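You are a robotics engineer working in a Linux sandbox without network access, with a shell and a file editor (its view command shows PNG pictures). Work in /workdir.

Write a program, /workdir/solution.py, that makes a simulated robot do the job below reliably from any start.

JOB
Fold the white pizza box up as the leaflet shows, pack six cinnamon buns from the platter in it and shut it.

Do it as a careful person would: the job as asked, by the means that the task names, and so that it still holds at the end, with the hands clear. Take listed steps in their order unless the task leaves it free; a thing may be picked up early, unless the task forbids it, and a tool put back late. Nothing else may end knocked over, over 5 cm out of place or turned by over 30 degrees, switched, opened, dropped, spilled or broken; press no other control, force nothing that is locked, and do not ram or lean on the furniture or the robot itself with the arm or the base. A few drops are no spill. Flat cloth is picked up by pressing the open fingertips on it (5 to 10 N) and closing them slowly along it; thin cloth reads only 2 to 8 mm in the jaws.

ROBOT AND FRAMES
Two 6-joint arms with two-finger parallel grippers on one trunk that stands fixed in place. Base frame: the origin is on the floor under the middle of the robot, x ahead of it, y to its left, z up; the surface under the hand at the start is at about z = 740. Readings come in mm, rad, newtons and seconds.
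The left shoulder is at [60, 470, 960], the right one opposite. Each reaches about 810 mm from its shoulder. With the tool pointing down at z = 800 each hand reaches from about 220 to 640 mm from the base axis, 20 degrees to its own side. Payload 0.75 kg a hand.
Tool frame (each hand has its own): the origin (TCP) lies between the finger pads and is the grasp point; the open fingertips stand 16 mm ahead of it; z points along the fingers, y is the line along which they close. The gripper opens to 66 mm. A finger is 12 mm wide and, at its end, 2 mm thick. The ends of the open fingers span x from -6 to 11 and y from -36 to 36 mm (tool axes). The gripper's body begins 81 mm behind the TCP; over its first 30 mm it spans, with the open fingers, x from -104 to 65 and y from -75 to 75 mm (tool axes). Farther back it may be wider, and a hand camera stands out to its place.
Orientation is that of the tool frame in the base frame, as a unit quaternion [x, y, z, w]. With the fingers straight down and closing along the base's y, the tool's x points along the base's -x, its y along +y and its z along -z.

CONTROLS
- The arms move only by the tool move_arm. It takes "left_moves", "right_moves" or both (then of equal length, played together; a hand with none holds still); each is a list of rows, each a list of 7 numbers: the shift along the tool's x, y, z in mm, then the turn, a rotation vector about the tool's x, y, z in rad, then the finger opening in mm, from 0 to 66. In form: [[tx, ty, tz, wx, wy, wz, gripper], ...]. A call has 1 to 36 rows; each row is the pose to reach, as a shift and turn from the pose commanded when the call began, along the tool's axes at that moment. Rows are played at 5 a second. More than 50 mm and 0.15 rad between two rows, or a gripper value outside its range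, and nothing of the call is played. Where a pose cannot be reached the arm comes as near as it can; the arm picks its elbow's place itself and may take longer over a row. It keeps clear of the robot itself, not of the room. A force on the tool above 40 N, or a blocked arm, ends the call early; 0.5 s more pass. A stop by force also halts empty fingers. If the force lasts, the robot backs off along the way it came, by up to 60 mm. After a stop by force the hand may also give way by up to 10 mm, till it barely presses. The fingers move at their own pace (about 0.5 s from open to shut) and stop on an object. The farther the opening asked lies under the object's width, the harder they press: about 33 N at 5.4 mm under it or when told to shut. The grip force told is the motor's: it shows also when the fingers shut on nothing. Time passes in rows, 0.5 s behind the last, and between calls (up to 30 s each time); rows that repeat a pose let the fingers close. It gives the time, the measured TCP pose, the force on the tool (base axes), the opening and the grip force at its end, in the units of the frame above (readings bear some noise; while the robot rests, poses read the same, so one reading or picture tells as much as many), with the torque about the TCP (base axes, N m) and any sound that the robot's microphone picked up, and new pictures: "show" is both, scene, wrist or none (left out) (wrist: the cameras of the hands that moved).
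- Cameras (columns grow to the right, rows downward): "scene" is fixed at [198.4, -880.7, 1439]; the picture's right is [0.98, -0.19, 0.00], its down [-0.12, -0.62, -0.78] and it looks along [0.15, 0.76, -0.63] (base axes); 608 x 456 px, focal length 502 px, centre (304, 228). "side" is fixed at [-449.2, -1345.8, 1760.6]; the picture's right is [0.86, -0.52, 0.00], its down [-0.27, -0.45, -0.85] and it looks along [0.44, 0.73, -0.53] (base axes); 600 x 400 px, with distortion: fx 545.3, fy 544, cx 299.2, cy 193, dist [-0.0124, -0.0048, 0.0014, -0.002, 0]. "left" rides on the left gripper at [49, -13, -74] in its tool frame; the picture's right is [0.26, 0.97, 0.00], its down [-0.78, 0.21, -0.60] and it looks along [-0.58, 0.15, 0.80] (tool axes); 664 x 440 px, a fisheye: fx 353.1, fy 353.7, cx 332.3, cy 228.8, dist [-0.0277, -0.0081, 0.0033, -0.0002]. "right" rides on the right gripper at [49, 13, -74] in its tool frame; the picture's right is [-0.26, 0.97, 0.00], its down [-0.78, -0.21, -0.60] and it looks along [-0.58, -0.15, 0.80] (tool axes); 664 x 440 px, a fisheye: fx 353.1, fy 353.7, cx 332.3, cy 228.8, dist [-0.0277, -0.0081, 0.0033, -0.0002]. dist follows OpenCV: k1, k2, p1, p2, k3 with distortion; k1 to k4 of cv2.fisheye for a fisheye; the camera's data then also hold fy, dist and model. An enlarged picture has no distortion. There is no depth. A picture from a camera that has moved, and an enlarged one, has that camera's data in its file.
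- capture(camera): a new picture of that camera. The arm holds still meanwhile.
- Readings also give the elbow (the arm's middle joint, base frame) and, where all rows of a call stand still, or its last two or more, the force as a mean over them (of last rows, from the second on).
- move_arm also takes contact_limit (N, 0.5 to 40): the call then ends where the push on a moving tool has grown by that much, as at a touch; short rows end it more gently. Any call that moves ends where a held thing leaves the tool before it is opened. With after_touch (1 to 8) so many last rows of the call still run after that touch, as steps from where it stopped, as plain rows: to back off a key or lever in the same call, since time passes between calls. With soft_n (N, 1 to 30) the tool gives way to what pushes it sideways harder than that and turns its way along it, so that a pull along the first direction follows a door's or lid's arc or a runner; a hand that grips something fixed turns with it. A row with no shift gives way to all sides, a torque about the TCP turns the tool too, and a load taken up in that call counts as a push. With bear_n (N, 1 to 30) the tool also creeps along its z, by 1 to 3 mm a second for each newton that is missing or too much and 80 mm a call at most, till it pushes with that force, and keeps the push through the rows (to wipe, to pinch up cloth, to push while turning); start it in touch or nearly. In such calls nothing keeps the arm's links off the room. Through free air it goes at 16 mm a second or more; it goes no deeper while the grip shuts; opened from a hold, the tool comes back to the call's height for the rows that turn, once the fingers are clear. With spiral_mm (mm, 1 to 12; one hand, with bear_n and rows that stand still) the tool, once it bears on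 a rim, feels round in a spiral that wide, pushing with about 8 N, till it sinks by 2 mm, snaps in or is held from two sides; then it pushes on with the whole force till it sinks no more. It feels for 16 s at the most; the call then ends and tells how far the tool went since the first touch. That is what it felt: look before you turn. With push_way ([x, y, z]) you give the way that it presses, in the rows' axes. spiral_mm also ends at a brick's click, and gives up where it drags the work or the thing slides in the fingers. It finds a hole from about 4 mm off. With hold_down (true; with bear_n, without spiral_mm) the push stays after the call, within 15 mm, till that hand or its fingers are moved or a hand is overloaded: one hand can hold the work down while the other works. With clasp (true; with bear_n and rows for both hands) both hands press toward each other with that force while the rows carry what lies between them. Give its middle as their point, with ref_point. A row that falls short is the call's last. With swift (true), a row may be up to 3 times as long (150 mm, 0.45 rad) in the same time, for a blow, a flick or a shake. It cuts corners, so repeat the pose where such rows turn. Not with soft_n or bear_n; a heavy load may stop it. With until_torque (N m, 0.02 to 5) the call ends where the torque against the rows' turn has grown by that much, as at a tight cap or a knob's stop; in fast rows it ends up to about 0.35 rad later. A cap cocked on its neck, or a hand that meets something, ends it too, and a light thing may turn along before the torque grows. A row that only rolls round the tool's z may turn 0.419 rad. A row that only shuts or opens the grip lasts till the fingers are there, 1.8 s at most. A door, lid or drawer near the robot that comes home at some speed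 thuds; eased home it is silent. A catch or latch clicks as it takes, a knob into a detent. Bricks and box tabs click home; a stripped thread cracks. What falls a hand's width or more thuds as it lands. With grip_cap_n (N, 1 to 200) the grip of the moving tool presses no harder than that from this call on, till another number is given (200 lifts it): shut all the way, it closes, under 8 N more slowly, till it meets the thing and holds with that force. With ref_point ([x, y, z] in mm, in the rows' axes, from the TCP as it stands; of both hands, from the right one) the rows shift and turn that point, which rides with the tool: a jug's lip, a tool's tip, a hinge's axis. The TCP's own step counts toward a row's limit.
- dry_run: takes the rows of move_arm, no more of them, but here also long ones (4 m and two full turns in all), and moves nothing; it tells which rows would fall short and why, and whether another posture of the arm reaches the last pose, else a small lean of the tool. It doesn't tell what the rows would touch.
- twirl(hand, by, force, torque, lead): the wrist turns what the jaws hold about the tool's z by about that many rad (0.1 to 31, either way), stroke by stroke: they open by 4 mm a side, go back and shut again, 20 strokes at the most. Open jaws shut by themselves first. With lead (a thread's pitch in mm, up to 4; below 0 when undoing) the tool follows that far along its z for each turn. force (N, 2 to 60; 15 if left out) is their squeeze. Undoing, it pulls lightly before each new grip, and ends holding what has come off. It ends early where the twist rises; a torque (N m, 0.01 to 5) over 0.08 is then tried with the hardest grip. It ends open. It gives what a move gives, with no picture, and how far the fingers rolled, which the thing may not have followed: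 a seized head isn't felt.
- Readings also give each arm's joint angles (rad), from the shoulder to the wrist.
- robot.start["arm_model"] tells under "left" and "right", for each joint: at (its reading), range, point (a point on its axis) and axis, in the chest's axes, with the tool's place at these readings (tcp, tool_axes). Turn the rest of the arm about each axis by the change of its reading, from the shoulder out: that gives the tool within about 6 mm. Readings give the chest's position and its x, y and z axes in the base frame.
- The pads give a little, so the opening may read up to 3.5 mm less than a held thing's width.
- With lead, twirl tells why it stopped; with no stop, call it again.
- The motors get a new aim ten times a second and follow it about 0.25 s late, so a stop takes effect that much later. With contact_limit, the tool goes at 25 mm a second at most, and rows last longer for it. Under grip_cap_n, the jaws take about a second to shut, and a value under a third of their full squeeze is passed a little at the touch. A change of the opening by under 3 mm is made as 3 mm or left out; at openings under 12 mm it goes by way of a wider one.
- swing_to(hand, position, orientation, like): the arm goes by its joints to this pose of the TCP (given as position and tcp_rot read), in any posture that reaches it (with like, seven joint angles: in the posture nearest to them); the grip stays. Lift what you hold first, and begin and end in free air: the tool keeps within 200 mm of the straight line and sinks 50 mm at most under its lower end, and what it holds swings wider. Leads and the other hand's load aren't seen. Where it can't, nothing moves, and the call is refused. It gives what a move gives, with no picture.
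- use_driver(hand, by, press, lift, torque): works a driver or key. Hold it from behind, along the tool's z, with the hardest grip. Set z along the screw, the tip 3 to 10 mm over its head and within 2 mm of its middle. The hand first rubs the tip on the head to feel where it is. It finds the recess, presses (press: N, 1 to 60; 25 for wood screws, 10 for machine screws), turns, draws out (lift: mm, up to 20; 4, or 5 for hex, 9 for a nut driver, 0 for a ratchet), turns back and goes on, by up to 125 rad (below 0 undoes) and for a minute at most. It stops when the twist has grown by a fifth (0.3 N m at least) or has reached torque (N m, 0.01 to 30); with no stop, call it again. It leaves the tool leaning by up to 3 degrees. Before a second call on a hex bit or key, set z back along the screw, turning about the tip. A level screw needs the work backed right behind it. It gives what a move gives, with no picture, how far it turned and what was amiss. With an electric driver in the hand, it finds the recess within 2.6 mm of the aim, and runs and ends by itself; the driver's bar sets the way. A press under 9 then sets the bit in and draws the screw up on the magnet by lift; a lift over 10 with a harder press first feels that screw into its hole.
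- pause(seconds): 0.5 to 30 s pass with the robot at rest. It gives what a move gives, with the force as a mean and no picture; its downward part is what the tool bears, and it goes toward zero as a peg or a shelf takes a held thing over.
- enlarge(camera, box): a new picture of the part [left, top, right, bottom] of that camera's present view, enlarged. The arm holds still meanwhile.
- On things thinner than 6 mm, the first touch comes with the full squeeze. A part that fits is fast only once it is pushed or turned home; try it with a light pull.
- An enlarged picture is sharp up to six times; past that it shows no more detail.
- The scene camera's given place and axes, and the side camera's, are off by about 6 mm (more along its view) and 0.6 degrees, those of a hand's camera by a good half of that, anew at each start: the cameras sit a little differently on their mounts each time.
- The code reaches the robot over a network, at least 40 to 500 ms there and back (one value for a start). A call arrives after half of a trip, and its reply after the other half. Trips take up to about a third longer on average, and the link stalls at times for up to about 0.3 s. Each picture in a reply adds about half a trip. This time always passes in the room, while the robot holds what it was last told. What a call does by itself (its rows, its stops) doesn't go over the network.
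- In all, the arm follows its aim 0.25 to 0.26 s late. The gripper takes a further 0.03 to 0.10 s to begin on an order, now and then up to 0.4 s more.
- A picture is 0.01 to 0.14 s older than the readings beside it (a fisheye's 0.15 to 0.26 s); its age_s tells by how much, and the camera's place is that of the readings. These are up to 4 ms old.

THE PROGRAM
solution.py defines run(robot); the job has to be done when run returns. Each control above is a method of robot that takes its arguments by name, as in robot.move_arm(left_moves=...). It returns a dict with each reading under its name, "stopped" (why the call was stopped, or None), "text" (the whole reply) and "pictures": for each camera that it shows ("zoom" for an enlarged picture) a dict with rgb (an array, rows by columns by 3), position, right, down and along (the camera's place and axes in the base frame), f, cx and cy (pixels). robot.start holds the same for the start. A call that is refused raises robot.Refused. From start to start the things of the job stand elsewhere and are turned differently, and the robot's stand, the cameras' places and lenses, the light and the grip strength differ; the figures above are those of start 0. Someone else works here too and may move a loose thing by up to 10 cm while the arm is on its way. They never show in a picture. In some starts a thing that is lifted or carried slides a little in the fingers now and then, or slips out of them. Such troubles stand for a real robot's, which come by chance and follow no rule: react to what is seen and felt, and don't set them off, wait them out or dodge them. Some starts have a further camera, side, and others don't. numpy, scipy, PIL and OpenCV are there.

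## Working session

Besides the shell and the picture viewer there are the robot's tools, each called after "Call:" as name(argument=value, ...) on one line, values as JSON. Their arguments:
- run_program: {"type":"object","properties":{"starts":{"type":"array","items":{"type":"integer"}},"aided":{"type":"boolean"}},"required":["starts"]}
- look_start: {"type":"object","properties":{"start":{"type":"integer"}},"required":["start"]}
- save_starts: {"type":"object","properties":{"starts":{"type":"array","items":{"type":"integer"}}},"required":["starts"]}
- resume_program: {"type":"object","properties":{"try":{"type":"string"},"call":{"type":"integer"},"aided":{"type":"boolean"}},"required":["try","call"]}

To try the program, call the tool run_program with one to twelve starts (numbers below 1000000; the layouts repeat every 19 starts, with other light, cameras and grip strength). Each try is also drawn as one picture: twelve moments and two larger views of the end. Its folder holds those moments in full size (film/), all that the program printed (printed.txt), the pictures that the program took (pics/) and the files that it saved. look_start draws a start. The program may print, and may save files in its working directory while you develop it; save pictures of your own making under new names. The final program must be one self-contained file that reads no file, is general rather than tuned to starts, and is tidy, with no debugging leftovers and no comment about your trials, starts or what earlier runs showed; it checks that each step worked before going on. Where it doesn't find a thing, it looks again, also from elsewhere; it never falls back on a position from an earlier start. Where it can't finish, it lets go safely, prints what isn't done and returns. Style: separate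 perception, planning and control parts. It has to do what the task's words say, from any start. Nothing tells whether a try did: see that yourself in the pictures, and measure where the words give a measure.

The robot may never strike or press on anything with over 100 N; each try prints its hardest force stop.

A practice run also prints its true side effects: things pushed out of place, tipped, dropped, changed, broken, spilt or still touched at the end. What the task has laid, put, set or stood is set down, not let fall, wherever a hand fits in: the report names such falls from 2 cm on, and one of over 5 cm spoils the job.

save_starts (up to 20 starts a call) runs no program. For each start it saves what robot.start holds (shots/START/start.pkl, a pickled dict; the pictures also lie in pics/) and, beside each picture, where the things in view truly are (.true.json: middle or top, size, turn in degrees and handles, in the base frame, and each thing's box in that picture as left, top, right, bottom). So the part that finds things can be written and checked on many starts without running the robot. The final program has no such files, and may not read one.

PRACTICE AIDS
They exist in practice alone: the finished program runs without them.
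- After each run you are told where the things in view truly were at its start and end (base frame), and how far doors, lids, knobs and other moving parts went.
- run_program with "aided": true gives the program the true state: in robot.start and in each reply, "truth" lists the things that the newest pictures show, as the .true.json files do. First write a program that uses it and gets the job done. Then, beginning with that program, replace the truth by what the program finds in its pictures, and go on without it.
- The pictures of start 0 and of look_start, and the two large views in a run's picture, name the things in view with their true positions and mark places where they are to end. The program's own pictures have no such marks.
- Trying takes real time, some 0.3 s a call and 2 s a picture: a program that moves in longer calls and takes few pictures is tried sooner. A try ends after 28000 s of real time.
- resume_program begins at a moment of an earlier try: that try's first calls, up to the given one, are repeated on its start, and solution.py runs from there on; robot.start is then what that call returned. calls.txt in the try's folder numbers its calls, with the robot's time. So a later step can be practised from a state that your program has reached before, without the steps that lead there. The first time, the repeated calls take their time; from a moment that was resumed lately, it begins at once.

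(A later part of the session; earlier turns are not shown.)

```bash
cd /workdir; sed -n 20,150p src/b_perception.py; diff /tmp/b_1.py src/b_perception.py
```

```text
        self.fisheye = data.get("model") == "fisheye"
        self.lens = np.array([data["f"], data.get("fy", data["f"])])
        self.centre = np.array([data["cx"], data["cy"]]) - 0.5
        self.distortion = np.asarray(data.get("dist", np.zeros(5)), float)
        self.rgb = gaussian_filter(np.asarray(data["rgb"], np.float32), (0.7, 0.7, 0))
        whiteness = self.rgb[..., 2] - 0.45 * self.rgb[..., 0]
        self.whiteness = whiteness / max(np.percentile(whiteness, 95), 10)
        self.paleness = self.whiteness / np.clip(self.rgb[..., 0] / np.percentile(self.rgb[..., 0], 95), 0.45, 1)
        spread = self.rgb[..., 0] - self.rgb[..., 2]
        dark = (self.rgb.max(-1) < 0.33 * np.percentile(self.rgb.max(-1), 90)) & (spread < 0.3 * self.rgb[..., 0] + 3)
        hidden = cv2.erode(dark.astype(np.uint8), np.ones((7, 7)))
        for corners in fingers:
            cv2.fillConvexPoly(hidden, cv2.convexHull(np.int32(self.pixels(corners))), 1)
        self.hidden = cv2.dilate(hidden, np.ones((13, 13)))

    def pixels(self, points, place=None):
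        x, y, z = np.moveaxis(carry(np.linalg.inv(self.place if place is None else place), points), -1, 0)
        k = self.distortion
        if self.fisheye:
            radius = np.hypot(x, y) + 1e-9
            angle = np.minimum(np.arctan2(radius, z), 1.45)
            scale = angle * np.polyval([*k[3::-1], 1], angle ** 2) / radius
            x, y = x * scale, y * scale
        else:
            x, y = (np.clip(c / np.maximum(z, 1e-3), -1.2, 1.2) for c in (x, y))
            square = x * x + y * y
            scale = np.polyval([k[4], k[1], k[0], 1], square)
            x, y = (x * scale + 2 * k[2] * x * y + k[3] * (square + 2 * x * x),
                    y * scale + k[2] * (square + 2 * y * y) + 2 * k[3] * x * y)
        return np.stack([x, y], -1) * self.lens + self.centre

    @staticmethod
    def sample(image, pixels, order=1, outside=0):
        return map_coordinates(image, [pixels[..., 1], pixels[..., 0]], order=order, cval=outside)

    def shows(self, pixels):
        return self.sample(self.hidden, pixels, 0, 1) == 0

    def centre_on(self, height):
        """Where the middle of the picture lies on a level plane, but no farther off than the camera is high."""
        eye, along = self.place[:3, 3], self.place[:3, 2]
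        return eye[:2] + along[:2] * (eye[2] - height) / max(-along[2], 0.7)

    def from_above(self, grid, height):
        """The picture laid on a level plane, and a mask of the cells that it shows."""
        pixels = self.pixels(grid.points(height)).astype(np.float32)
        return cv2.remap(self.rgb, pixels[..., 0], pixels[..., 1], cv2.INTER_LINEAR), self.shows(pixels)

    def steps(self, image, pixels, normals, reach):
        """Where the image falls most steeply along each normal: the distance and the fall."""
        along = np.arange(-reach - 1, reach + 1.01, 0.5)
        probes = pixels[:, None] + normals[:, None] * along[:, None]
        values = self.sample(image, probes)
        fall = (values[:, :-2] - values[:, 2:]) * (1 - 0.4 * (along[1:-1] / reach) ** 2)
        best, row = np.clip(fall.argmax(1), 1, fall.shape[1] - 2), np.arange(len(fall))
        before, peak, after = (fall[row, best + k] for k in (-1, 0, 1))
        shift = np.clip((before - after) / (2 * (before - 2 * peak + after) - 1e-9), -1, 1)
        return along[1:-1][best] + shift / 2, np.where(peak >= np.maximum(before, after), peak, 0)


def pixel_normals(picture, points, tangents, toward):
    """The pixels of edge points, and the edges' normals there, on the side of the given vectors."""
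    pixels = picture.pixels(points)
    normals = unit((picture.pixels(points + 0.1 * tangents) - pixels)[:, ::-1] * [1, -1])
    sides = np.sum(normals * (picture.pixels(points + 0.1 * toward) - pixels), 1)
    return pixels, normals * np.where(sides < 0, -1, 1)[:, None]


class Edges:
    """The points of the box's edges that a picture should show between white card and anything else."""

    def __init__(self, picture, box, names=PANELS):
        frames, eye, panels = box.panel_frames(), picture.place[:3, 3], [PANELS[name] for name in names]
        owners = np.concatenate([[panel.name] * len(panel.points) for panel in panels])
        local = np.concatenate([panel.points for panel in panels])
        in_hole = np.concatenate([panel.in_hole for panel in panels])
        points = np.concatenate([carry(frames[panel.name], panel.points) for panel in panels])
        tangents = np.concatenate([panel.tangents @ frames[panel.name][:3, :3].T for panel in panels])
        outward = np.concatenate([panel.normals @ frames[panel.name][:3, :3].T for panel in panels])
        rays, distance = unit(points - eye), np.linalg.norm(points - eye, axis=1)
        across = unit(np.cross(rays, tangents))
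        across *= np.where(np.sum(across * outward, 1) < 0, -1, 1)[:, None]
        near_in, white_in = box.first_hits(eye, rays - across * 0.4 / picture.lens[0])
        near_out, white_out = box.first_hits(eye, rays + across * 0.4 / picture.lens[0])
        white_out &= ~in_hole
        in_view = (np.minimum(near_in, near_out) > distance - 6) & (box.first_hits(eye, rays)[0] > distance - 1)
        pixels, normals = pixel_normals(picture, points, tangents, across * np.where(white_in, 1, -1)[:, None])
        keep = (white_in != white_out) & in_view & picture.shows(pixels)
        self.picture, self.owners, self.local = picture, owners[keep], local[keep]
        self.points, self.pixels, self.normals = points[keep], pixels[keep], normals[keep]

    def points_of(self, box):
        frames, points = box.panel_frames(), np.zeros_like(self.local)
        for name in set(self.owners):
            points[self.owners == name] = carry(frames[name], self.local[self.owners == name])
        return points

    def contrast(self, pixels, width):
        """How much whiter the picture is on the card's side of each point, from 0 to 1."""
        inside, outside = (self.picture.sample(self.picture.paleness, pixels + k * width * self.normals, 0)
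                           for k in (-1, 1))
        drop = (inside - outside) / np.maximum(inside, 0.3)
        return np.where(self.picture.shows(pixels), np.clip((drop - 0.15) / 0.35, 0, 1), 0.3)

    def measure(self, reach):
        """How far the picture's edges lie from the points, and which were found."""
        offsets, fall = self.picture.steps(self.picture.whiteness, self.pixels, self.normals, reach)
        return offsets, (fall > 0.04) & self.picture.shows(self.pixels + self.normals * offsets[:, None])

    def agreement(self, tolerance=1.2):
        offsets, found = self.measure(3)
        return found & (abs(offsets) < tolerance)


def fit_edges(picture, box, hinges, spread, reaches):
    """Fit the camera's place (6 numbers), the box's place (3) and some hinges to the picture's edges.

    `spread` is how far each number may be off. Returns the box, the camera's place and the covariance.
    """
    place, spread = picture.place, np.asarray(spread, float)

    def state(change):
        change = change * spread
        angles = {name: box.angles[name] + c for name, c in zip(hinges, change[9:])}
        moved = box.moved(box.x + change[6], box.y + change[7], box.yaw + change[8]).bent(angles)
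        return moved, place @ from_twist(change[:6])

    change, information = np.zeros(len(spread)), np.eye(len(spread))
    for reach in reaches:
        current, picture.place = state(change)
        edges = Edges(picture, current)
26a27
>         self.paleness = self.whiteness / np.clip(self.rgb[..., 0] / np.percentile(self.rgb[..., 0], 95), 0.45, 1)
118c119
<         inside, outside = (self.picture.sample(self.picture.whiteness, pixels + k * width * self.normals, 0)
---
>         inside, outside = (self.picture.sample(self.picture.paleness, pixels + k * width * self.normals, 0)
```

```bash
cd /workdir; cat src/c_planning.py
```

```text
# ======================================================================================
# Planning
# ======================================================================================

ACROSS = rot_z(90) @ DOWN               # fingers down, closing along x
CLEAR = 110.0                           # fingertips this far above the card pass over the walls


def view_pose(arm, target, rotation, height, ahead=16):
    """Tool pose whose camera is `height` over the table and has the target `ahead` degrees off the fingers' line."""
    ray = rotation @ [-sin(ahead), 0, cos(ahead)]
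    camera = np.array([*target[:2], TABLE]) + ray * height / ray[2]
    tool = pose(camera - rotation @ arm.mount[:3, 3], rotation)
    tool[0, 3] = np.clip(tool[0, 3], 285, 450)
    for _ in range(40):
        if not arm.kinematics.reaches(tool):
            tool[:2, 3] += 10 * unit(arm.kinematics.shoulder[:2] - tool[:2, 3])
    return tool


def calibration_views(arm, box):
    """Poses that show the blank from many directions, so that each joint's offset tells."""
    views = {"right": ((0, 0, 0, 360, 14), (-25, -15, -15, 290, 12), (0, 0, -15, 260, 14), (45, 25, 0, 300, 14),
                       (90, 0, -22, 300, 20), (90, 0, 0, 330, 20), (90, 0, 0, 230, 25)),
             "left": ((-90, 0, 0, 380, 30), (-120, -10, -10, 330, 25), (-90, 0, -20, 330, 20),
                      (-50, 0, -15, 330, 22), (-30, -25, -10, 280, 20), (0, -35, 0, 330, 12))}[arm.side]
    target = carry(box.frame, [0, 60 if arm.side == "left" else 0, 0])
    return [view_pose(arm, target, rot_z(yaw) @ rot_x(side) @ rot_y(lean) @ DOWN, height, ahead)
            for yaw, side, lean, height, ahead in views]


def tips_at(first, second, roll=0.0):
    """Tool pose and opening that put the two fingertips on two points, the tool's y pointing toward +v."""
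    first, second = np.array(first, float), np.array(second, float)
    across = unit(second - first) * np.sign(second[1] - first[1])
    along = unit([0, 0, -1] + across * across[2])
    rotation = np.stack([np.cross(across, along), across, along], 1) @ rot_y(roll)
    return tool_pose(np.eye(4), (first + second) / 2, rotation), np.linalg.norm(second - first)


def raised(tool, height):
    return pose([0, 0, height]) @ tool


class Crease:
    """A crease that is worked with one fingertip on the card beside it and the other on the flap's edge.

    Card springs back, so a flap is raised in several goes and at last folded over to `overfold`
    and, if `pressed`, pressed down there.
    """

    def __init__(self, name, middle, inward, length, goal, overfold=None, pressed=False, flip=False, panels=(),
                 insets=(7, 14), tilt=54):
        self.name, self.length, self.goal, self.overfold, self.pressed = name, length, goal, overfold, pressed
        self.frame, self.panels = pose([*middle, CARD], rot_z(inward)), [name, *panels]
        self.insets, self.tilt = insets, tilt
        self.rotation, self.inner_finger = rot_z(-90 if flip else 90) @ DOWN, 0.5 if flip else -0.5

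    def angle(self, box):
        return box.angles[self.name] + (box.angles["wall top"] if self.name == "inner wall" else 0)

    def overhang(self, box):
        """How far beyond the crease the flap reaches."""
        return -carry(np.linalg.inv(box.frame @ self.frame), box.corners(self.panels))[:, 0].min()

    def hand(self, inset, tilt, gap, height=0.0, lean=0.0):
        rotation = rot_y(tilt) @ self.rotation @ rot_y(np.interp(tilt, (6, 26), (0, lean)))
        return tool_pose(self.frame, [inset, 0, height], rotation, self.inner_finger * gap)

    def side_lean(self, arm, frame, inset):
        """The least lean along the crease that keeps the wrist bent while the hand rocks."""
        def pitch(lean):
            least = min(arm.kinematics.inverse(frame @ self.hand(inset, tilt, 40, 0, lean))[4] for tilt in range(0, 55, 3))
            return min(least, Kinematics.LEAST_PITCH)

        return max((0, 6, -6, 12, -12, 18, -18), key=pitch)

    def tilt_of(self, tool):
        inward = self.frame[:3, :3].T @ tool[:3, 1] * self.inner_finger
        return np.degrees(np.arctan2(-inward[2], inward[0]))

    def key_poses(self):
        return [self.hand(7, 0, OPEN), self.hand(7, self.tilt, 55), self.hand(self.length - 5, 40, 30)]


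SIDES = [Crease("left side", (HALF_WIDTH, 0), 180, WALL, 82, 148, pressed=True, flip=True),
         Crease("right side", (-HALF_WIDTH, 0), 0, WALL, 82, 148, pressed=True)]
ROLL = Crease("inner wall", (-16, 147), -90, 50.5, 84, 160, insets=(2, 2))
FRONT_WALL = Crease("front wall", (-16, HALF_DEPTH), -90, 61, 13, panels=["wall top", "inner wall"], tilt=45)
WINGS = [Crease("left lid wing", (LID_HALF_WIDTH, -236), 180, 45.2, 86, 172, flip=True),
         Crease("right lid wing", (-LID_HALF_WIDTH, -236), 0, 45.2, 86, 172)]
FLAP = Crease("lid flap", (-16, LID_HINGE - LID_DEPTH), 90, 45, 33, flip=True)      # its spring holds the lid shut


class Ear:
    """A front ear is swept inward by one fingertip, which circles the other one as that presses on the base."""

    PIVOT = (15, -43)
    SWEEP = [(-23, 10), (-10, 17), (0, 20), (14, 19), (25, 8), (30, -8), (33, -22), (32, -34)]
    RETURN = [(32, -34), (33, -28), (33, -21), (32, -14), (31, -7), (30, 0), (28, 7), (26, 14)]

    def __init__(self, hand):
        self.name, self.sign = f"{hand} front ear", 1 if hand == "left" else -1
        self.middle = np.array([70 * self.sign, 75, 0])

    def hand(self, tip):
        """Tool pose and opening with the sweeping fingertip so far inside the side and beyond the ear's crease."""
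        def point(inside, beyond, height):
            return self.sign * (HALF_WIDTH - inside), 83.7 + beyond, CARD + height

        return tips_at(point(*self.PIVOT, 0), point(*tip, 0.06 * np.linalg.norm(np.subtract(tip, self.PIVOT))))

    def path(self):
        sweep = [tip for a, b in zip(self.SWEEP, self.SWEEP[1:]) for tip in np.linspace(a, b, 4)[1:]]
        return [self.hand(tip) for tip in sweep + self.RETURN]

    def key_poses(self):
        return [self.hand(tip)[0] for tip in self.SWEEP[::2] + self.SWEEP[-1:]]


class BackEar:
    """A back ear is swept in by the closed fingertips, while the other hand presses on the base."""

    HOLD = tool_pose(np.eye(4), [-5, 30, CARD + 1], rot_x(-22) @ DOWN @ rot_y(-15))
    RADIUS, HEIGHT = 40.0, 34.0

    def __init__(self, hand):
        self.name, self.sign = f"{hand} back ear", 1 if hand == "left" else -1

    def hand(self, angle):
        point = [self.sign * (HALF_WIDTH - self.RADIUS * sin(angle)), -83.7 - self.RADIUS * cos(angle), self.HEIGHT]
        return tool_pose(np.eye(4), point, rot_x(15) @ DOWN)

    def path(self):
        return [self.hand(angle) for angle in (*range(-30, 131, 10), 138, 144, 147, 147, 147, *range(130, 50, -12))]

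    def key_poses(self):
        return [self.hand(angle) for angle in (-35, 90, 147)]


class RollOver:
    """The left hand's way of standing the front wall up and rolling the inner wall down over the ears."""

    ACROSS_AT, LEANS, MIDDLE = -5.0, (38.0, 55.0), 83.5
    HOLD = tool_pose(np.eye(4), [-15, -25, CARD], rot_x(30) @ DOWN, -5)
    SPRUNG = {"front wall": 54.0, "wall top": 37.0, "inner wall": 78.0, "left side": 86.0, "right side": 86.0,
              "left front ear": 84.0, "right front ear": 84.0}

    @classmethod
    def hand(cls, outer, inner):
        """Tool pose and opening for the fingertips' (v, height) outside and inside the wall."""
        lean = np.degrees(np.arctan2(inner[1] - outer[1], outer[0] - inner[0]))
        return tips_at([cls.ACROSS_AT, *inner], [cls.ACROSS_AT, *outer], np.interp(lean, (5, 35), (-25, 0)))

    @classmethod
    def behind_wall(cls, angle, radius):
        outer = np.array([HALF_DEPTH + radius * cos(angle) + CARD / 2, CARD / 2 + radius * sin(angle)])
        lean = np.interp(angle, (15, 50), cls.LEANS)
        return cls.hand(outer, outer + OPEN * np.array([-cos(lean), sin(lean)]))

    @classmethod
    def approach(cls, wall):
        return cls.behind_wall(max(7, wall - 15), 62)[0]

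    @classmethod
    def raising(cls, wall):
        """Up behind the wall, and with the inner finger onto the inner wall, just beside the ridge."""
        start = max(8, wall - 14)
        return ([cls.behind_wall(start, 54)]
                + [cls.behind_wall(angle, 47 - angle / 18) for angle in range(10, 91, 16) if angle > start]
                + [cls.hand((88, height), inner) for height, *inner in ((42, 58, 90), (41, 66, 80), (40, 72, 70), (40, 74, 65))])

    @classmethod
    def clamp(cls):
        return cls.hand((87, 39), (73, 63))

    @classmethod
    def rolling(cls):
        tips = ((35, 64, 52), (34, 58, 45), (32, 59, 39), (30, 62, 35), (27, 66, 31), (25, 71, 28), (25, 77, 26))
        return [cls.hand((87, height), inner) for height, *inner in tips]

    @staticmethod
    def squaring(sign):
        """The right hand's pose astride a side, and the opening that stands the side upright. It leans off the robot."""
        lean, opening = (3, 0) if sign > 0 else (16, 9)
        return tool_pose(np.eye(4), [sign * (HALF_WIDTH - 1 - opening / 3), -45, 24],
                         rot_y(-sign * lean) @ rot_x(15) @ ACROSS), opening

    @staticmethod
    def astride(v, height, lean=0.0):
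        """The left hand's fingertips on both sides of the doubled wall."""
        return tool_pose(np.eye(4), [-15, v, height], rot_x(lean) @ DOWN @ rot_y(-25))

    @staticmethod
    def on_ridge(v):
        """The right hand's closed fingertips on the wall top."""
        return tool_pose(np.eye(4), [82, v, 58], rot_y(18) @ rot_z(35) @ DOWN)

    @classmethod
    def key_poses(cls, left, right):
        return ([(left, tool) for tool in (cls.approach(0), cls.rolling()[-1][0], cls.astride(cls.MIDDLE, 5))]
                + [(right, tool) for tool in (cls.HOLD, cls.squaring(1)[0], cls.squaring(-1)[0], cls.on_ridge(80))])


class Lid:
    """The right hand's ways of raising the back wall and shutting the lid, while the left one holds the front wall.

    Points are (v, height) in the box frame. A hand with a positive lean lies toward the front.
    """

    SHUT = {"back wall": 88.0, "lid": 93.0, "lid flap": 86.0, "left lid wing": 89.0, "right lid wing": 89.0}

    @staticmethod
    def point(wall, lid, along, inside=0.0):
        """The point so far along the lid from its crease, and so far to its inner side."""
        slope = wall + lid
        return np.array([-HALF_DEPTH + (LID_HINGE + HALF_DEPTH) * cos(wall) - along * cos(slope) + inside * sin(slope),
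                         CARD / 2 - (LID_HINGE + HALF_DEPTH) * sin(wall) + along * sin(slope) + inside * cos(slope)])

    @staticmethod
    def hand(point, lean, finger=0.0):
        return tool_pose(np.eye(4), [0, *point], rot_x(-lean) @ DOWN, finger)

    @classmethod
    def by_flap(cls, slope, rest):
        """The flap, which rests at an angle of its own, between the fingers, with the lid at this slope."""
        wall, lid, flap = min(slope, 90), max(slope - 90, 0), np.interp(slope, (0, 100), (rest + 10, 35))
        return cls.hand(cls.point(wall, lid, LID_DEPTH + 22 * cos(flap), 22 * sin(flap)), slope + flap - 90)

    @classmethod
    def from_behind(cls, slope):
        """Tool pose and opening with the front finger on the lid; at last the other one stands behind the back wall."""
        wall, lid = min(slope, 90), max(slope - 90, 0)
        tip = cls.point(wall, lid, np.interp(lid, (0, 55), (138, 55)), -CARD / 2)
        lean = np.interp(lid, (0, 58, 80), (-50, -40, -22))
        backstop = (tip[0] + HALF_DEPTH + CARD / 2) / cos(lean)
        gap = np.interp(lid, (52, 58), (OPEN, min(OPEN, backstop)))
        return cls.hand(tip, lean, gap / 2), gap

    @classmethod
    def on_flap(cls, lid, flap):
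        """The point of the flap's outer face on which the left hand pushes."""
        return cls.point(90, lid, LID_DEPTH + 32 * cos(flap) + CARD / 2 * sin(flap), 32 * sin(flap) - CARD / 2 * cos(flap))

    @classmethod
    def key_poses(cls, left, right):
        return ([(left, tool) for tool in (ON_RIDGE, cls.hand((120, 170), 55), cls.hand((61, 58), 55))]
                + [(right, tool) for tool in (cls.by_flap(0, 40), cls.by_flap(100, 40), cls.from_behind(148)[0])])


class Packing:
    """Where the buns go, and how the left hand holds them: leaning, for reach, with its camera on the lower side."""

    SLOTS = np.array([(58, -38), (-58, -38), (0, -38), (58, 22), (-58, 22), (0, 22)], float)
    LIMITS = np.array([(-64, -52), (64, 42)], float)        # of a bun's middle, so that the lid's flaps pass it
    HELD = np.array([TIP_X, 0, 11])
    FINGERS = np.array([(x + widening * up, s * (BUN_RADIUS + 3.7 + 0.46 * up), TIP_Z - up) for up in range(0, 65, 4)
                        for x, widening in ((8.8, 0.19), (3.8, 0), (-1.3, -0.35)) for s in (-1, 1)])
    BODY = np.array([(x, y, -68) for x in (35, 63) for y in (-27, 1)] + [(65, y, -81) for y in (-40, 0, 40)]
                    + [(x, y, -81) for x in (-20, 20) for y in (-75, 75)] + [(-104, y, -81) for y in (-30, 30)])

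    @classmethod
    def hand(cls, point, yaw, lean, tilt=0.0):
        """Tool pose that holds a bun with the middle of its underside at a point."""
        rotation = rot_z(yaw) @ rot_y(tilt) @ rot_x(-lean) @ rot_z(-90) @ DOWN
        return pose(np.add(point, [0, 0, BUN_HEIGHT / 2]) - rotation @ cls.HELD, rotation)

    @classmethod
    def ease(cls, arm, tool):
        return min(arm.kinematics.ease(tool), carry(tool, cls.BODY)[:, 0].min() - Room.STAND_TOP)

    @staticmethod
    def off_buns(points, buns, floor):
        """The least distance of the points from the buns."""
        beside = np.linalg.norm(points[:, None, :2] - buns, axis=-1) - BUN_RADIUS
        return np.maximum(beside, points[:, 2:] - floor - BUN_HEIGHT).min(initial=np.inf)

    @classmethod
    def grasp(cls, arm, point, others, leans=(24, 30, 36, 42)):
        """The yaw and lean at which to take a bun on the table or the platter, or to set it down there."""
        toward = arm.kinematics.shoulder - point

        def score(option):
            tool = cls.hand(point, *option)
            ease = min(cls.ease(arm, tool @ pose([0, 0, -back])) for back in (0, 110))
            return min(ease, 8) + min(cls.off_buns(carry(tool, cls.FINGERS), others, point[2]), 12) - option[1] / 6

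        yaws = np.degrees(np.arctan2(-toward[0], toward[1])) + np.array([0, -15, 15, -30, 30, -45, 45, -60, -75])
        return max(itertools.product(yaws, leans), key=score)

    @staticmethod
    def first_bun(arm, buns):
        """The nearest bun goes first: the hand leans over its place to take the others."""
        return buns[np.linalg.norm(buns - arm.kinematics.shoulder, axis=1).argmin()]

    @classmethod
    def next_place(cls, arm, frame, packed, held_at):
        """Tool pose that sets a bun, held at this lean, in the next free place between the packed ones (u, v)."""
        def room(place):
            return np.linalg.norm(packed - place, axis=1).min(initial=np.inf) - 2 * BUN_RADIUS

        slot = max(cls.SLOTS, key=lambda place: min(room(place), -15))
        places = np.clip(slot + Grid((-20, 21), (-20, 21), 4).xy.reshape(-1, 2), *cls.LIMITS)
        places = sorted(places, key=lambda place: np.linalg.norm(place - slot) - 3 * min(room(place), 6))[:5]

        def score(option):
            place, yaw, lean, tilt = option
            tool = cls.hand([*place, CARD], yaw, lean, tilt)
            u, v, height = (points := carry(tool, np.vstack([cls.FINGERS, cls.BODY]))).T
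            off_walls = np.maximum(np.min([100 - abs(u), 78 - v, v + 81], 0), height - 57).min()
            return (min(off_walls, 4) + min(cls.off_buns(points, packed, CARD), 2) + 2 * min(room(place), 5)
                    + 2 * min(cls.ease(arm, frame @ tool), 3) - 0.4 * np.linalg.norm(place - slot)
                    - 0.2 * np.hypot(lean - held_at, tilt))

        options = itertools.product(places, range(-30, 46, 15), range(16, 41, 4), (-8, -4, 0, 4, 8))
        place, yaw, lean, tilt = max(options, key=score)
        return frame @ cls.hand([*place, CARD + BUN_RADIUS * sin(np.hypot(lean - held_at, tilt))], yaw, lean, tilt)

    @classmethod
    def key_poses(cls):
        return [cls.hand([*cls.SLOTS[0], CARD], 25, 32), cls.hand([*cls.SLOTS[1], CARD], -10, 30, 6)]

    @staticmethod
    def free_spot(platter, buns):
        """The spot on the platter that lies farthest from its buns."""
        half = PLATTER / 2 - BUN_RADIUS - 15
        spots = carry(platter, Grid(*[(-h, h + 1) for h in half], 5).points(PLATTER_TOP - TABLE).reshape(-1, 3))
        return max(spots, key=lambda spot: np.linalg.norm(buns - spot[:2], axis=1).min(initial=np.inf))


def handle(side):
    """Tool pose, in the box frame, that holds a standing side between the fingers."""
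    return tool_pose(np.eye(4), [HALF_WIDTH if side == "left side" else -HALF_WIDTH, 0, 24], ACROSS)


ON_RIDGE = tool_pose(np.eye(4), [0, 66, 57], rot_x(-56) @ DOWN)     # the closed fingers lie across the front wall
DRAG = tool_pose(np.eye(4), [0, -40, CARD], ACROSS)


class Room:
    """Tells how much space the box and the hands have at any place on the table."""

    STAND_FOOT, STAND_TOP = 125.0, 182.0        # the robot's stand ends at these x
    HAND = np.array([(x, y, -81) for x in (-104, -20, 65) for y in (-75, 0, 75)]
                    + [(x, y, -200) for x in (-40, 40) for y in (-40, 40)] + [(4, -45, 0), (4, 45, 0)])

    def __init__(self, standing, platter):
        self.standing, self.to_standing = standing, self.distances(standing)
        self.set_platter(platter)

    def set_platter(self, platter):
        self.platter, self.to_anything = platter, self.distances(self.standing | platter_holds(platter, WORK_AREA.xy))

    @staticmethod
    def distances(mask):
        outside, inside = (cv2.distanceTransform(np.uint8(m), cv2.DIST_L2, 5) for m in (~mask, mask))
        return np.minimum(outside - inside, 100) * WORK_AREA.step

    def margins(self, places, box, hands):
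        """The least clearance of the card and of the (arm, pose in the box frame) pairs at each (x, y, yaw)."""
        places = np.atleast_2d(places)

        def placed(points):
            flat = (points[:, 0] + 1j * points[:, 1]) * np.exp(1j * np.radians(places[:, 2:]))
            return np.stack([flat.real + places[:, :1], flat.imag + places[:, 1:2]], -1)

        def clearance(points, distances, edge):
            xy = placed(points)
            cells = np.clip(np.round(WORK_AREA.cells(xy)).astype(int), 0, np.subtract(distances.shape[::-1], 1))
            return np.minimum(distances[cells[..., 1], cells[..., 0]], xy[..., 0] - edge).min(1, initial=np.inf)

        outline = cv2.convexHull(np.float32(box.moved(0, 0, 0).corners()[:, :2]))[:, 0]
        outline = np.concatenate([np.linspace(a, b, int(np.linalg.norm(b - a) / 40) + 1, endpoint=False)
                                  for a, b in zip(outline, np.roll(outline, -1, 0))])
        margins = [clearance(outline, self.to_anything, self.STAND_FOOT)]
        for arm, tool in hands:
            points, wrist = carry(tool, self.HAND), carry(tool, [[0, 0, -Kinematics.HAND]])
            reach = np.linalg.norm(placed(wrist)[:, 0] - arm.kinematics.shoulder[:2], axis=1)
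            margins += [clearance(points[points[:, 2] < 45], self.to_anything, self.STAND_FOOT),
                        clearance(points[:9], self.to_standing, self.STAND_TOP),
                        clearance(points[9:], self.to_standing, 0),
                        Kinematics.REACH - np.hypot(reach, TABLE + wrist[0, 2] - arm.kinematics.shoulder[2])]
        return np.min(margins, 0)

    def margin(self, box, hands):
        return self.margins([box.x, box.y, box.yaw], box, hands)[0]

    def best_place(self, box, hands, mover, may_turn, later=()):
        """The roomiest place for the hands' work, and if possible for later work, that the mover can slide the box to."""
        here = np.array([box.x, box.y, box.yaw])
        yaws = np.r_[box.yaw, np.arange(-16, 17, 4)] if may_turn else [box.yaw]
        places = np.array(list(itertools.product(np.arange(300, 521, 6), np.arange(-300, -20, 6), yaws)), float)
        tightest = np.min([self.margins(here + share * (places - here), box, [mover])
                           for share in (0.15, 0.35, 0.6, 0.8, 1)], 0)
        places = np.vstack([here, places[tightest > min(2, self.margin(box, [mover]) - 2)]])
        margins = self.margins(places, box, hands)
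        scores = (np.minimum(margins, 12) + np.minimum(margins, 28) + 0.6 * np.clip(self.margins(places, box, later), -10, 20)
                  - 0.02 * np.linalg.norm((places - here)[:, :2], axis=1) - 0.04 * abs(places[:, 1] + 200)
                  - 0.7 * abs(places[:, 2]))
        return box.moved(*places[scores.argmax()]), scores.max()
```

```bash
cd /workdir; cat src/d_control.py
```

```text
# ======================================================================================
# Control
# ======================================================================================

class Stopped(Exception):
    """A move ended before its last row."""


class Arm:
    """Moves one hand to true poses, allowing for joint offsets, sag and friction."""

    SAG = np.array([0, 2.75, 3.1, 12, 9, 0]) / 1000             # rad per N m of the arm's own weight
    FRICTION = np.array([4.2, 0.5, 0, 3, 2, 6]) / 1000          # rad
    LOAD_FRICTION = np.array([0, 1.75, 2.5, 0, 0, 0]) / 1000    # rad per N m
    STIFFNESS = np.array([130, 215, 210, 80, 130, 30.0])        # N m per rad
    LOAD_TRIM = np.array([50, 40, 28, 25, 25, 20]) / 1000       # rad; about 15 N at the fingertips

    other, carrying, pressing, clicks = None, False, False, 0

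    def __init__(self, robot, side):
        self.robot, self.side, self.kinematics = robot, side, Kinematics(side)
        self.reading, self.opening, self.way = robot.start, OPEN, np.zeros(6)
        self.given_mount = np.linalg.inv(self.read_pose) @ given_place(robot.start["pictures"][side])
        self.set_calibration(np.zeros(6), self.given_mount)
        self.rest_here()

    def set_calibration(self, offsets, mount):
        self.offsets, self.mount = offsets, mount

    @property
    def read_pose(self):
        return pose(self.reading[f"{self.side}_position"],
                    Rotation.from_quat(self.reading[f"{self.side}_tcp_rot"]).as_matrix())

    @property
    def joints(self):
        return self.kinematics.inverse(self.read_pose)

    @property
    def pose(self):
        return self.kinematics.forward(self.joints + self.offsets)

    @property
    def goal(self):
        return self.kinematics.forward(self.aim + self.offsets)

    @property
    def gap(self):
        return self.reading[f"{self.side}_finger_gap"]

    def rest_here(self):
        """Take the present pose as the goal, and reckon the command that holds the free arm there."""
        self.aim, self.trim = self.joints, np.zeros(6)
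        self.command = self.command_for(self.pose, np.zeros(3))

    def command_for(self, target, push):
        """The pose to command so that the hand comes to a true pose and pushes there."""
        joints = self.kinematics.inverse(target) - self.offsets
        moved, self.pressing = abs(joints - self.aim) > 0.0006, bool(np.any(push))
        self.way, self.aim = np.where(moved, np.sign(joints - self.aim), self.way), np.where(moved, joints, self.aim)
        tool, axes, points = self.kinematics.chain(joints)
        torque = np.cross(axes, (carry(tool, [0, 0, TIP_Z]) - points) / 1000) @ push
        weight = self.kinematics.gravity(joints)
        friction = (self.FRICTION + self.LOAD_FRICTION * abs(weight - torque)) * self.way
        return self.kinematics.forward(joints - self.SAG * weight + friction + torque / self.STIFFNESS + self.trim)

    def note(self, reading):
        """Take in a reply, and tell why its call ended early. After a stop the robot holds both hands where they are."""
        self.reading, self.clicks = reading, self.clicks + len(re.findall(r"heard:.*click", reading["text"]))
        why = reading["stopped"] or next((key for key in reading if "out of reach" in key), None)
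        if why:
            self.aim = self.joints
            self.hold_still()
        if reading["stopped"]:
            self.other.reading = reading
            self.other.hold_still()
        return why

    def hold_still(self):
        self.way = np.zeros(6)
        self.command = self.kinematics.forward(self.joints - self.SAG * self.kinematics.gravity(self.joints))

    def call(self, rows, **options):
        return self.note(self.robot.move_arm(**{f"{self.side}_moves": np.array(rows, float).tolist()}, **options))

    def press_again(self, command):
        rows = [[*twist_between(self.command, step), self.opening] for step in poses_between(self.command, command, 48, 0.145)]
        self.command = command
        self.call(rows)

    def send(self, rows, **options):
        """Play rows and tell how many are done. Card that slides from between the fingers is no reason to stop."""
        others_command = self.other.command
        why = self.call(rows, **options)
        if not why:
            return len(rows)
        if self.reading["stopped"] and self.other.pressing:
            self.other.press_again(others_command)
        if self.carrying or "left the tool" not in why:
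            raise Stopped(why)
        row = re.search(r"row (\d+)", why)
        return max(1, int(row[1]) - 1 if row else len(rows) - 1)

    def rows_between(self, start, end):
        """Commands that lead from one to another in steps that a row allows and the joints can follow."""
        swing = abs(self.kinematics.inverse(end) - self.kinematics.inverse(start)).max()
        turn = np.linalg.norm(twist_between(start, end)[3:])
        return poses_between(start, end, 48, np.clip(turn * 0.3 / max(swing, 1e-6), 0.02, 0.145))

    def play(self, poses, grips=None, push=(0, 0, 0), **options):
        """Go through true poses, one to a row, pushing with the given force."""
        grips = np.clip(np.broadcast_to(self.opening if grips is None else grips, len(poses)), 0, OPEN)
        steps = [(self.command_for(target, force), grip)
                 for target, grip, force in zip(poses, grips, np.broadcast_to(push, (len(poses), 3)))]
        while steps:
            starts = [self.command] + [command for command, _ in steps]
            steps = [(step, grip) for start, (command, grip) in zip(starts, steps)
                     for step in self.rows_between(start, command)]
            rows = [[*twist_between(self.command, step), grip] for step, grip in steps[:36]]
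            self.command, self.opening = steps[len(rows) - 1]
            steps = steps[self.send(rows, **options):]
        self.aim = self.kinematics.inverse(poses[-1]) - self.offsets

    def move(self, target, grip=None, step=30, turn=0.1, **options):
        self.play(poses_between(self.goal, target, step, turn) + [target], grip, **options)

    def travel(self, target, grip=None, step=44, **options):
        """A long move through free air: the TCP goes straight, while the joints pick the way to turn."""
        start, joints = self.goal, self.kinematics.inverse(target) - self.offsets
        path = [self.kinematics.forward(self.aim + share * (joints - self.aim) + self.offsets)
                for share in np.linspace(0, 1, 21)]
        turn = sum(np.linalg.norm(twist_between(a, b)[3:]) for a, b in zip(path, path[1:]))
        count = int(max(np.linalg.norm(target[:3, 3] - start[:3, 3]) / step, turn / 0.13)) + 1
        poses = [pose(start[:3, 3] + share * (target[:3, 3] - start[:3, 3]),
                      self.kinematics.forward(self.aim + share * (joints - self.aim) + self.offsets)[:3, :3])
                 for share in np.arange(1, count + 1) / count]
        self.play(poses + [target], grip, **options)
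        miss = np.linalg.norm(self.pose[:3, 3] - target[:3, 3])
        if miss > 3:
            self.rest_here()
        if miss > 8:
            self.move(target)

    def grip(self, opening, **options):
        self.opening = opening
        self.send([[0, 0, 0, 0, 0, 0, opening]], **options)

    def wait(self, seconds):
        self.send([[0, 0, 0, 0, 0, 0, self.opening]] * int(5 * seconds))

    def tips_in(self, frame, finger=0.0):
        """Where the point between the fingertips is in a frame; with `finger` at -1 or 1, one fingertip."""
        return carry(np.linalg.inv(frame) @ self.pose, [TIP_X, finger * self.gap / 2, TIP_Z])

    def error(self):
        twist = twist_between(self.goal, self.pose)
        return max(np.linalg.norm(twist[:3]), 140 * np.linalg.norm(twist[3:]))

    def settle(self, tolerance=0.8, limit=0.006, tries=3):
        """Trim the command until the hand is where it should be."""
        for _ in range(tries):
            if self.error() < tolerance:
                return
            error = self.aim - self.joints
            error[abs(error) < 0.0008] = 0
            self.trim = np.clip(self.trim + error * np.where(np.sign(error) == self.way, 0.9, 0.5), -limit, limit)
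            self.way = np.where(error != 0, np.sign(error), self.way)
            self.play([self.goal] * 2)

    def follow(self, poses, grips, tolerance=3):
        """Go through poses against a load that yields, pushing harder where the hand lags."""
        for target, grip in zip(poses, grips):
            self.play([target], grip)
            self.settle(tolerance, self.LOAD_TRIM, 2)

    def capture(self):
        """A picture of the hand's camera, and the joint readings that go with it."""
        data = self.robot.capture(camera=self.side)["pictures"][self.side]
        return data, self.kinematics.inverse(given_place(data) @ np.linalg.inv(self.given_mount))

    def picture(self, data=None, joints=None):
        if data is None:
            data, joints = self.capture()
        tool = self.kinematics.forward(joints + self.offsets)
        return Picture(data, tool @ self.mount, finger_hulls(tool, self.gap))


def together(*moves):
    """Play (arm, poses, openings, push) for both hands in one call."""
    rows = {}
    for arm, poses, grips, push in moves:
        commands, grips = [arm.command_for(target, push) for target in poses], np.broadcast_to(grips, len(poses))
        rows[f"{arm.side}_moves"] = [[*map(float, twist_between(arm.command, command)), float(grip)]
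                                     for command, grip in zip(commands, grips)]
        arm.command, arm.opening = commands[-1], grips[-1]
    reading = arm.robot.move_arm(**rows)
    for why in [arm.note(reading) for arm, *_ in moves]:
        if why:
            raise Stopped(why)


PRESS = (0, 0, -20)


def touch_down(arm, tool, opening, tolerance=0.8, **options):
    """Come down from above to a pose on the card and press there."""
    arm.move(raised(tool, 4), opening, step=28, **options)
    arm.settle(tolerance)
    arm.play([raised(tool, 1.5), tool, tool, tool], push=[(0, 0, 0)] * 2 + [PRESS] * 2)


def lift_clear(arm, height=CLEAR):
    """Raise the hand straight up until its fingertips are clear of the box."""
    for _ in range(3):
        with contextlib.suppress(Stopped):
            arm.move(raised(arm.goal, max(0, TABLE + height + TIP_Z - arm.goal[2, 3])), step=36)
        if arm.error() > 6:
            arm.rest_here()
        if arm.pose[2, 3] > TABLE + min(height, 200):
            return
    raise Stopped(f"the {arm.side} hand can't rise")


def drag(arm, frame, shift):
    """Slide the box over the table under the pressing fingertips."""
    start, lag = frame @ DRAG, 7
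    arm.travel(raised(start, CLEAR), OPEN)
    arm.move(start)
    arm.play([start] * 2, push=(0, 0, -12))
    arm.move(pose([*(shift + lag * unit(shift)), 0]) @ start, step=10, push=(0, 0, -12))


def slide_by_side(arm, side, frame, goal):
    """Take a standing side between the fingers and slide the box to another place."""
    arm.travel(raised(frame @ handle(side), CLEAR - 24), 56)
    arm.move(frame @ handle(side))
    arm.grip(0, grip_cap_n=18)
    try:
        arm.move(goal @ handle(side), step=14, turn=0.05)
    finally:
        arm.grip(56)


def square_side(arm, side, frame):
    """Stand a side upright between the fingers; its crease's friction then keeps most of that."""
    arm.travel(raised(frame @ handle(side), CLEAR - 24), 56)
    arm.move(frame @ handle(side))
    arm.grip(0, grip_cap_n=12)
    arm.grip(44)


class Pinch:
    """One go at a crease: the hand rocks about the fingertip that presses beside it, and the other lifts the flap."""

    def __init__(self, arm, frame, crease, box):
        self.arm, self.frame, self.crease = arm, frame, crease
        self.angle, self.overhang = crease.angle(box), crease.overhang(box)
        self.flat, self.folds_over = self.angle < 14, self.angle > 50 and crease.overfold is not None
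        if self.folds_over:
            self.inset = min(crease.length - 5, 61 - self.overhang)
        else:
            self.inset = min(crease.insets[not self.flat], 62 - self.overhang)
        self.tilt = -np.degrees(2.7 / (self.inset + crease.length)) if self.flat else -2.0
        self.gap, self.lean = min(OPEN, self.inset + self.overhang + 6), crease.side_lean(arm, frame, self.inset)

    def hand(self, tilt, gap):
        return self.frame @ self.crease.hand(self.inset, tilt, gap, 0, self.lean)

    def rock(self, *stages, squeeze=None, push=PRESS, **options):
        """Each stage is (tilt, gap, most degrees to a row). The fingers answer sooner than the arm, so they wait a row."""
        rows = [(self.tilt, self.gap)]
        for tilt, gap, pace in stages:
            count = int(np.ceil(max(1, abs(tilt - rows[-1][0]) / pace, abs(gap - rows[-1][1]) / 5)))
            rows += list(np.linspace(rows[-1], (tilt, gap), count + 1)[1:])
        self.tilt, self.gap = rows[-1]
        grips = [gap for _, gap in rows] if squeeze is None else squeeze
        self.arm.play([self.hand(*row) for row in rows[1:] + rows[-1:]], grips, push, **options)

    def raise_flap(self):
        span = self.inset + self.overhang
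        squeeze = span - 24 if self.flat else 0
        self.rock((self.tilt, span + 0.5, 1), grip_cap_n=12 if self.flat else 8)
        if self.flat:
            self.arm.grip(squeeze)
            gap = self.arm.gap
            if gap > squeeze + 6:
                self.rock((1, gap, 0.7), (6, gap, 1.2), (16, gap, 2), squeeze=squeeze)
        else:
            self.rock((self.tilt, span - 2.5, 1), (self.tilt, span - 2.5, 1), squeeze=squeeze)
            self.rock((16, self.arm.gap, 3), squeeze=squeeze)
        for tilt in (28, 41, min(self.crease.tilt, 54 - abs(self.lean) / 4 if self.angle < 28 else 48)):
            if self.arm.gap < (max(self.gap - 8, squeeze + 4) if squeeze else 5):
                return
            self.rock((tilt, self.arm.gap, 3), squeeze=squeeze)

    def fold_over(self):
        slope, tilt = 180 - self.crease.overfold, 42
        gap = (self.inset * sin(slope) + CARD / 2) / sin(slope + tilt)
        self.rock((20, min(self.gap, self.inset + 12), 6), (tilt, gap, 6), grip_cap_n=25)
        if self.crease.pressed and self.inset > 38:
            lift = np.array([2, 5, 8, 8, 8, 4, 0])
            poses = [self.frame @ self.crease.hand(self.inset - k * cos(tilt), tilt, gap - k, k * 0.3, self.lean) for k in lift]
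            self.arm.play(poses, gap - lift, np.outer(1 + lift / 11, PRESS))

    def let_go(self):
        self.tilt, self.gap = self.crease.tilt_of(np.linalg.inv(self.frame) @ self.arm.pose), self.arm.gap
        self.rock((max(self.tilt - 8, -1.5), min(OPEN, self.gap + 6), 6), (-1.5, OPEN, 7), push=(0, 0, -15))

    def run(self):
        touch_down(self.arm, self.hand(self.tilt, self.gap), self.gap)
        with contextlib.suppress(Stopped):
            self.fold_over() if self.folds_over else self.raise_flap()
        self.let_go()


def sweep_ear(arm, frame, ear):
    start, opening = ear.hand(ear.SWEEP[0])
    arm.travel(raised(frame @ start, CLEAR), opening, grip_cap_n=25)
    touch_down(arm, frame @ start, opening, 1.5)
    poses, openings = zip(*ear.path())
    arm.play([frame @ tool for tool in poses], openings, PRESS)


def hold_down(arm, tool, opening=0):
    """Press the fingertips on the card, and stay so."""
    arm.travel(raised(tool, CLEAR), opening, grip_cap_n=20)
    arm.move(tool)
    arm.play([tool] * 2, push=PRESS)


def hold_front_wall(arm, frame):
    """Lay the closed fingers across the front wall and press it down, and stay so."""
    arm.travel(raised(frame @ ON_RIDGE, 45), 0, grip_cap_n=20)
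    arm.move(frame @ ON_RIDGE, step=15)
    arm.play([frame @ ON_RIDGE] * 2, push=PRESS)


def sweep_back_ear(arm, frame, ear):
    start = frame @ ear.hand(-35)
    arm.travel(raised(start, CLEAR - ear.HEIGHT), 0, grip_cap_n=20)
    arm.move(start)
    arm.play([frame @ tool for tool in ear.path()])


class WallLock:
    """Both hands stand the front wall up, roll the inner wall down over the ears and press its tabs into their slots."""

    def __init__(self, left, right, frame):
        self.left, self.right, self.frame = left, right, frame

    def follow(self, path):
        self.left.follow([self.frame @ tool for tool, _ in path], [opening for _, opening in path])

    def stand_up(self, wall):
        """The left hand raises the wall and then bears on its inner part, which holds the box as well."""
        start = self.frame @ RollOver.approach(wall)
        self.left.travel(raised(start, CLEAR), OPEN, grip_cap_n=25)
        self.left.move(start)
        self.left.settle(1.5)
        self.follow(RollOver.raising(wall))
        tool, opening = RollOver.clamp()
        self.left.play([self.frame @ tool] * 6, opening, [(0, -2, -8)] * 3 + [(0, -4, -20)] * 3)

    def square_sides(self):
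        """The inner wall passes the ears' corners only if the sides stand upright."""
        lift_clear(self.right)
        for sign in (1, -1):
            tool, opening = RollOver.squaring(sign)
            self.right.travel(raised(self.frame @ tool, CLEAR - 24), 56)
            self.right.move(self.frame @ tool)
            self.right.settle(1.5)
            self.right.grip(opening, grip_cap_n=12)
            self.right.grip(44)
            lift_clear(self.right)
        hold_down(self.right, self.frame @ RollOver.HOLD, 10)

    def roll(self):
        """True if the inner wall has come to lie against the ears."""
        self.left.play([self.left.pose] * 2, self.left.gap, (0, -2, -6))
        self.follow(RollOver.rolling())
        self.left.grip(0)
        self.left.trim = np.zeros(6)
        return self.left.gap < 15

    def press(self, tool, forces):
        with contextlib.suppress(Stopped):
            for force in forces:
                self.right.play([raised(tool, -force / 8)] * 3, 0, (0, 0, -force))
                if self.right.reading["right_force"][2] > 35:
                    break

    def seat(self):
        """The left hand squeezes the tabs over the slots and lets them go while the right one presses. True at a click."""
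        left, right, clicks = self.left, self.right, self.left.clicks + self.right.clicks
        left.grip(13)
        left.move(self.frame @ RollOver.astride(RollOver.MIDDLE, 10), step=8)
        left.settle(1.5, left.LOAD_TRIM)
        left.play([self.frame @ RollOver.astride(RollOver.MIDDLE, 5)] * 3, 13, (0, 0, -16))
        left.grip(0, grip_cap_n=5)
        middle = left.tips_in(self.frame)[1]
        ridge = self.frame @ RollOver.on_ridge(middle - 4)
        lift_clear(right, 120)
        right.travel(pose([0, -90, 50]) @ ridge, 0, grip_cap_n=20)
        right.travel(raised(ridge, 20))
        right.move(raised(ridge, 6))
        right.settle(1)
        self.press(ridge, [14])
        left.grip(15)
        left.play([self.frame @ RollOver.astride(middle, 14, 2)] * 3, 15)
        for squeeze in (9, 12, 9, 16):
            self.press(ridge, [16])
            left.grip(0, grip_cap_n=squeeze)
            self.press(ridge, [20, 23, 26, 28])
            left.grip(15)
            left.wait(1)
            if left.clicks + right.clicks > clicks:
                break
        right.move(raised(ridge, 20))
        right.travel(pose([0, -90, 50]) @ ridge)
        return left.clicks + right.clicks > clicks

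    def run(self, wall):
        """True if the tabs clicked. The left hand ends wide open, so that a wall that springs back doesn't cling to it."""
        try:
            self.stand_up(wall)
            self.square_sides()
            return self.roll() and self.seat()
        finally:
            self.left.trim = np.zeros(6)
            self.left.grip(OPEN)


def raise_lid(arm, frame, flap):
    """Carry the lid up by its flap until the back wall stands, and back to where it will rest."""
    start = frame @ Lid.by_flap(0, flap)
    before = start @ pose([0, 0, -45])
    arm.travel(raised(before, 60), 30)
    arm.move(before)
    arm.settle(1.5)
    arm.move(start)
    arm.grip(0, grip_cap_n=10)
    try:
        if arm.gap > 1.3:
            arm.play([frame @ Lid.by_flap(slope, flap) for slope in (*range(5, 101, 5), *range(94, 44, -7))])
    finally:
        arm.grip(36)
        arm.move(arm.goal @ pose([0, 0, -50]))


class Shutting:
    """The right hand swings the lid over and backs the box, and the left one tucks the flap in and presses the lid home."""

    OVER, LINE, LEAN = 58.0, 71.5, 55.0     # the lid's angle before the tuck; the v at which the left hand goes down

    def __init__(self, left, right, left_frame, right_frame):
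        self.left, self.right, self.left_frame, self.right_frame = left, right, left_frame, right_frame

    def fingers_at(self, points):
        return [self.left_frame @ Lid.hand(point, self.LEAN) for point in points]

    def both(self, points, left_push, lids, right_push):
        poses, openings = zip(*[Lid.from_behind(90 + lid) for lid in lids])
        turn = self.left_frame[:3, :3]
        together((self.left, self.fingers_at(points), 0, turn @ left_push),
                 (self.right, [self.right_frame @ tool for tool in poses], openings, turn @ right_push))

    def swing_over(self, slope):
        poses, openings = zip(*map(Lid.from_behind, [*np.arange(slope - 8, 90 + self.OVER, 5)] + [90 + self.OVER] * 2))
        before = self.right_frame @ poses[0] @ pose([0, 0, -90])
        self.right.travel(raised(before, 60), OPEN, grip_cap_n=20)
        self.right.move(before)
        self.right.move(self.right_frame @ poses[0])
        self.right.play([self.right_frame @ tool for tool in poses], openings)

    def bend_flap(self):
        """Returns the v of the finger behind the back wall, before the box is pushed against it."""
        self.left.move(raised(self.left_frame @ ON_RIDGE, 8))
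        self.left.play(self.fingers_at([(90, 70), (118, 85), (120, 125), (118, 170), (88, 170), Lid.on_flap(56, 25)]))
        backstop = self.right.tips_in(self.right_frame, -1)[1]
        for flaps in ((35, 45, 55, 62), (68, 74, 80, 80)):
            push = (flaps[-1] - 40) / 10 * np.array([0, -sin(flaps[-1] + self.OVER - 90), -cos(flaps[-1] + self.OVER - 90)])
            self.both([Lid.on_flap(self.OVER, flap) for flap in flaps], push, [self.OVER] * 4, (0, -push[1], -1))
        return backstop

    def tuck(self):
        """True if the flap has gone down inside the front wall."""
        backstop = self.bend_flap()
        line = self.LINE
        for lids in ((60, 62, 64, 66), (68, 70, 72, 72), (74, 76, 76.5, 76.5)):
            line = self.LINE + np.clip(self.right.tips_in(self.right_frame, -1)[1] - backstop, -8, 2)
            points = [(line, Lid.on_flap(lid, np.interp(lid, (58, 66, 76), (82, 96, 102)))[1]) for lid in lids]
            self.both(points, (0, -5, -1), np.subtract(lids, 2), (0, 5, 0))
        for _ in range(3):
            self.both([(line, 61)] * 4, (0, -5, 0), (78, 80, 81, 81), (0, 4, -5))
            if self.right.tips_in(self.right_frame, 1)[2] < Lid.point(90, 78, 55, -CARD / 2)[1]:
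                self.both([(78, 63), (86, 66), (96, 70), (108, 80), (108, 100)], (0, 0, 0), [81] * 5, (0, 0, -5))
                return True
            line -= 3
            self.both([(line, 61)] * 3, (0, -5, 0), [72] * 3, (0, 5, 0))
        self.left.play(self.fingers_at([(80, 63), (100, 70), (125, 80)]))
        return False

    def press_home(self):
        on_lid = [Lid.point(90, lid, 148, -CARD / 2) for lid in (72, 75, 78, 81, 84, 84)]
        self.left.play(self.fingers_at([(100, 115), *on_lid]))
        self.right.move(raised(self.right.goal, 40), OPEN)
        lift_clear(self.right, 170)
        for force in (1, 4, 8, 12):
            self.left.play(self.fingers_at([(61, 64), (61, 60), (61, 58), (61, 58)]), push=(0, 0, -force))
            if self.left.tips_in(self.left_frame)[2] < 59.5:
                break
        self.left.move(raised(self.left.goal, 12), step=4)

    def run(self, slope):
        hold_front_wall(self.left, self.left_frame)
        self.swing_over(slope)
        if self.tuck():
            self.press_home()


BUN_GRIP = 3.0


def holds_bun(arm):
    return 1.4 * BUN_RADIUS < arm.gap < 2.2 * BUN_RADIUS


def move_bun(arm, source, target):
    """Carry a bun between two tool poses, just high enough to pass the walls. If the way is barred, it goes back."""
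    def over(tool):
        return raised(tool, TABLE + 82 - tool[2, 3])

    def set_down(tool):
        arm.travel(over(tool), step=36)
        arm.move(raised(tool, 30), step=25)
        arm.settle(1.2)
        arm.move(raised(tool, 1), step=10)

    arm.move(source @ pose([0, 0, -40]), OPEN)
    arm.settle(1.2)
    arm.move(source, step=15)
    arm.grip(0, grip_cap_n=BUN_GRIP)
    arm.carrying = True
    try:
        arm.move(over(source), step=20)
        if holds_bun(arm):
            set_down(target)
    except Stopped:
        if holds_bun(arm):
            arm.move(over(arm.goal), step=20)
            set_down(source)
    finally:
        arm.carrying = False
        arm.grip(min(OPEN, max(arm.gap + 6, 2 * BUN_RADIUS + 4)))
```

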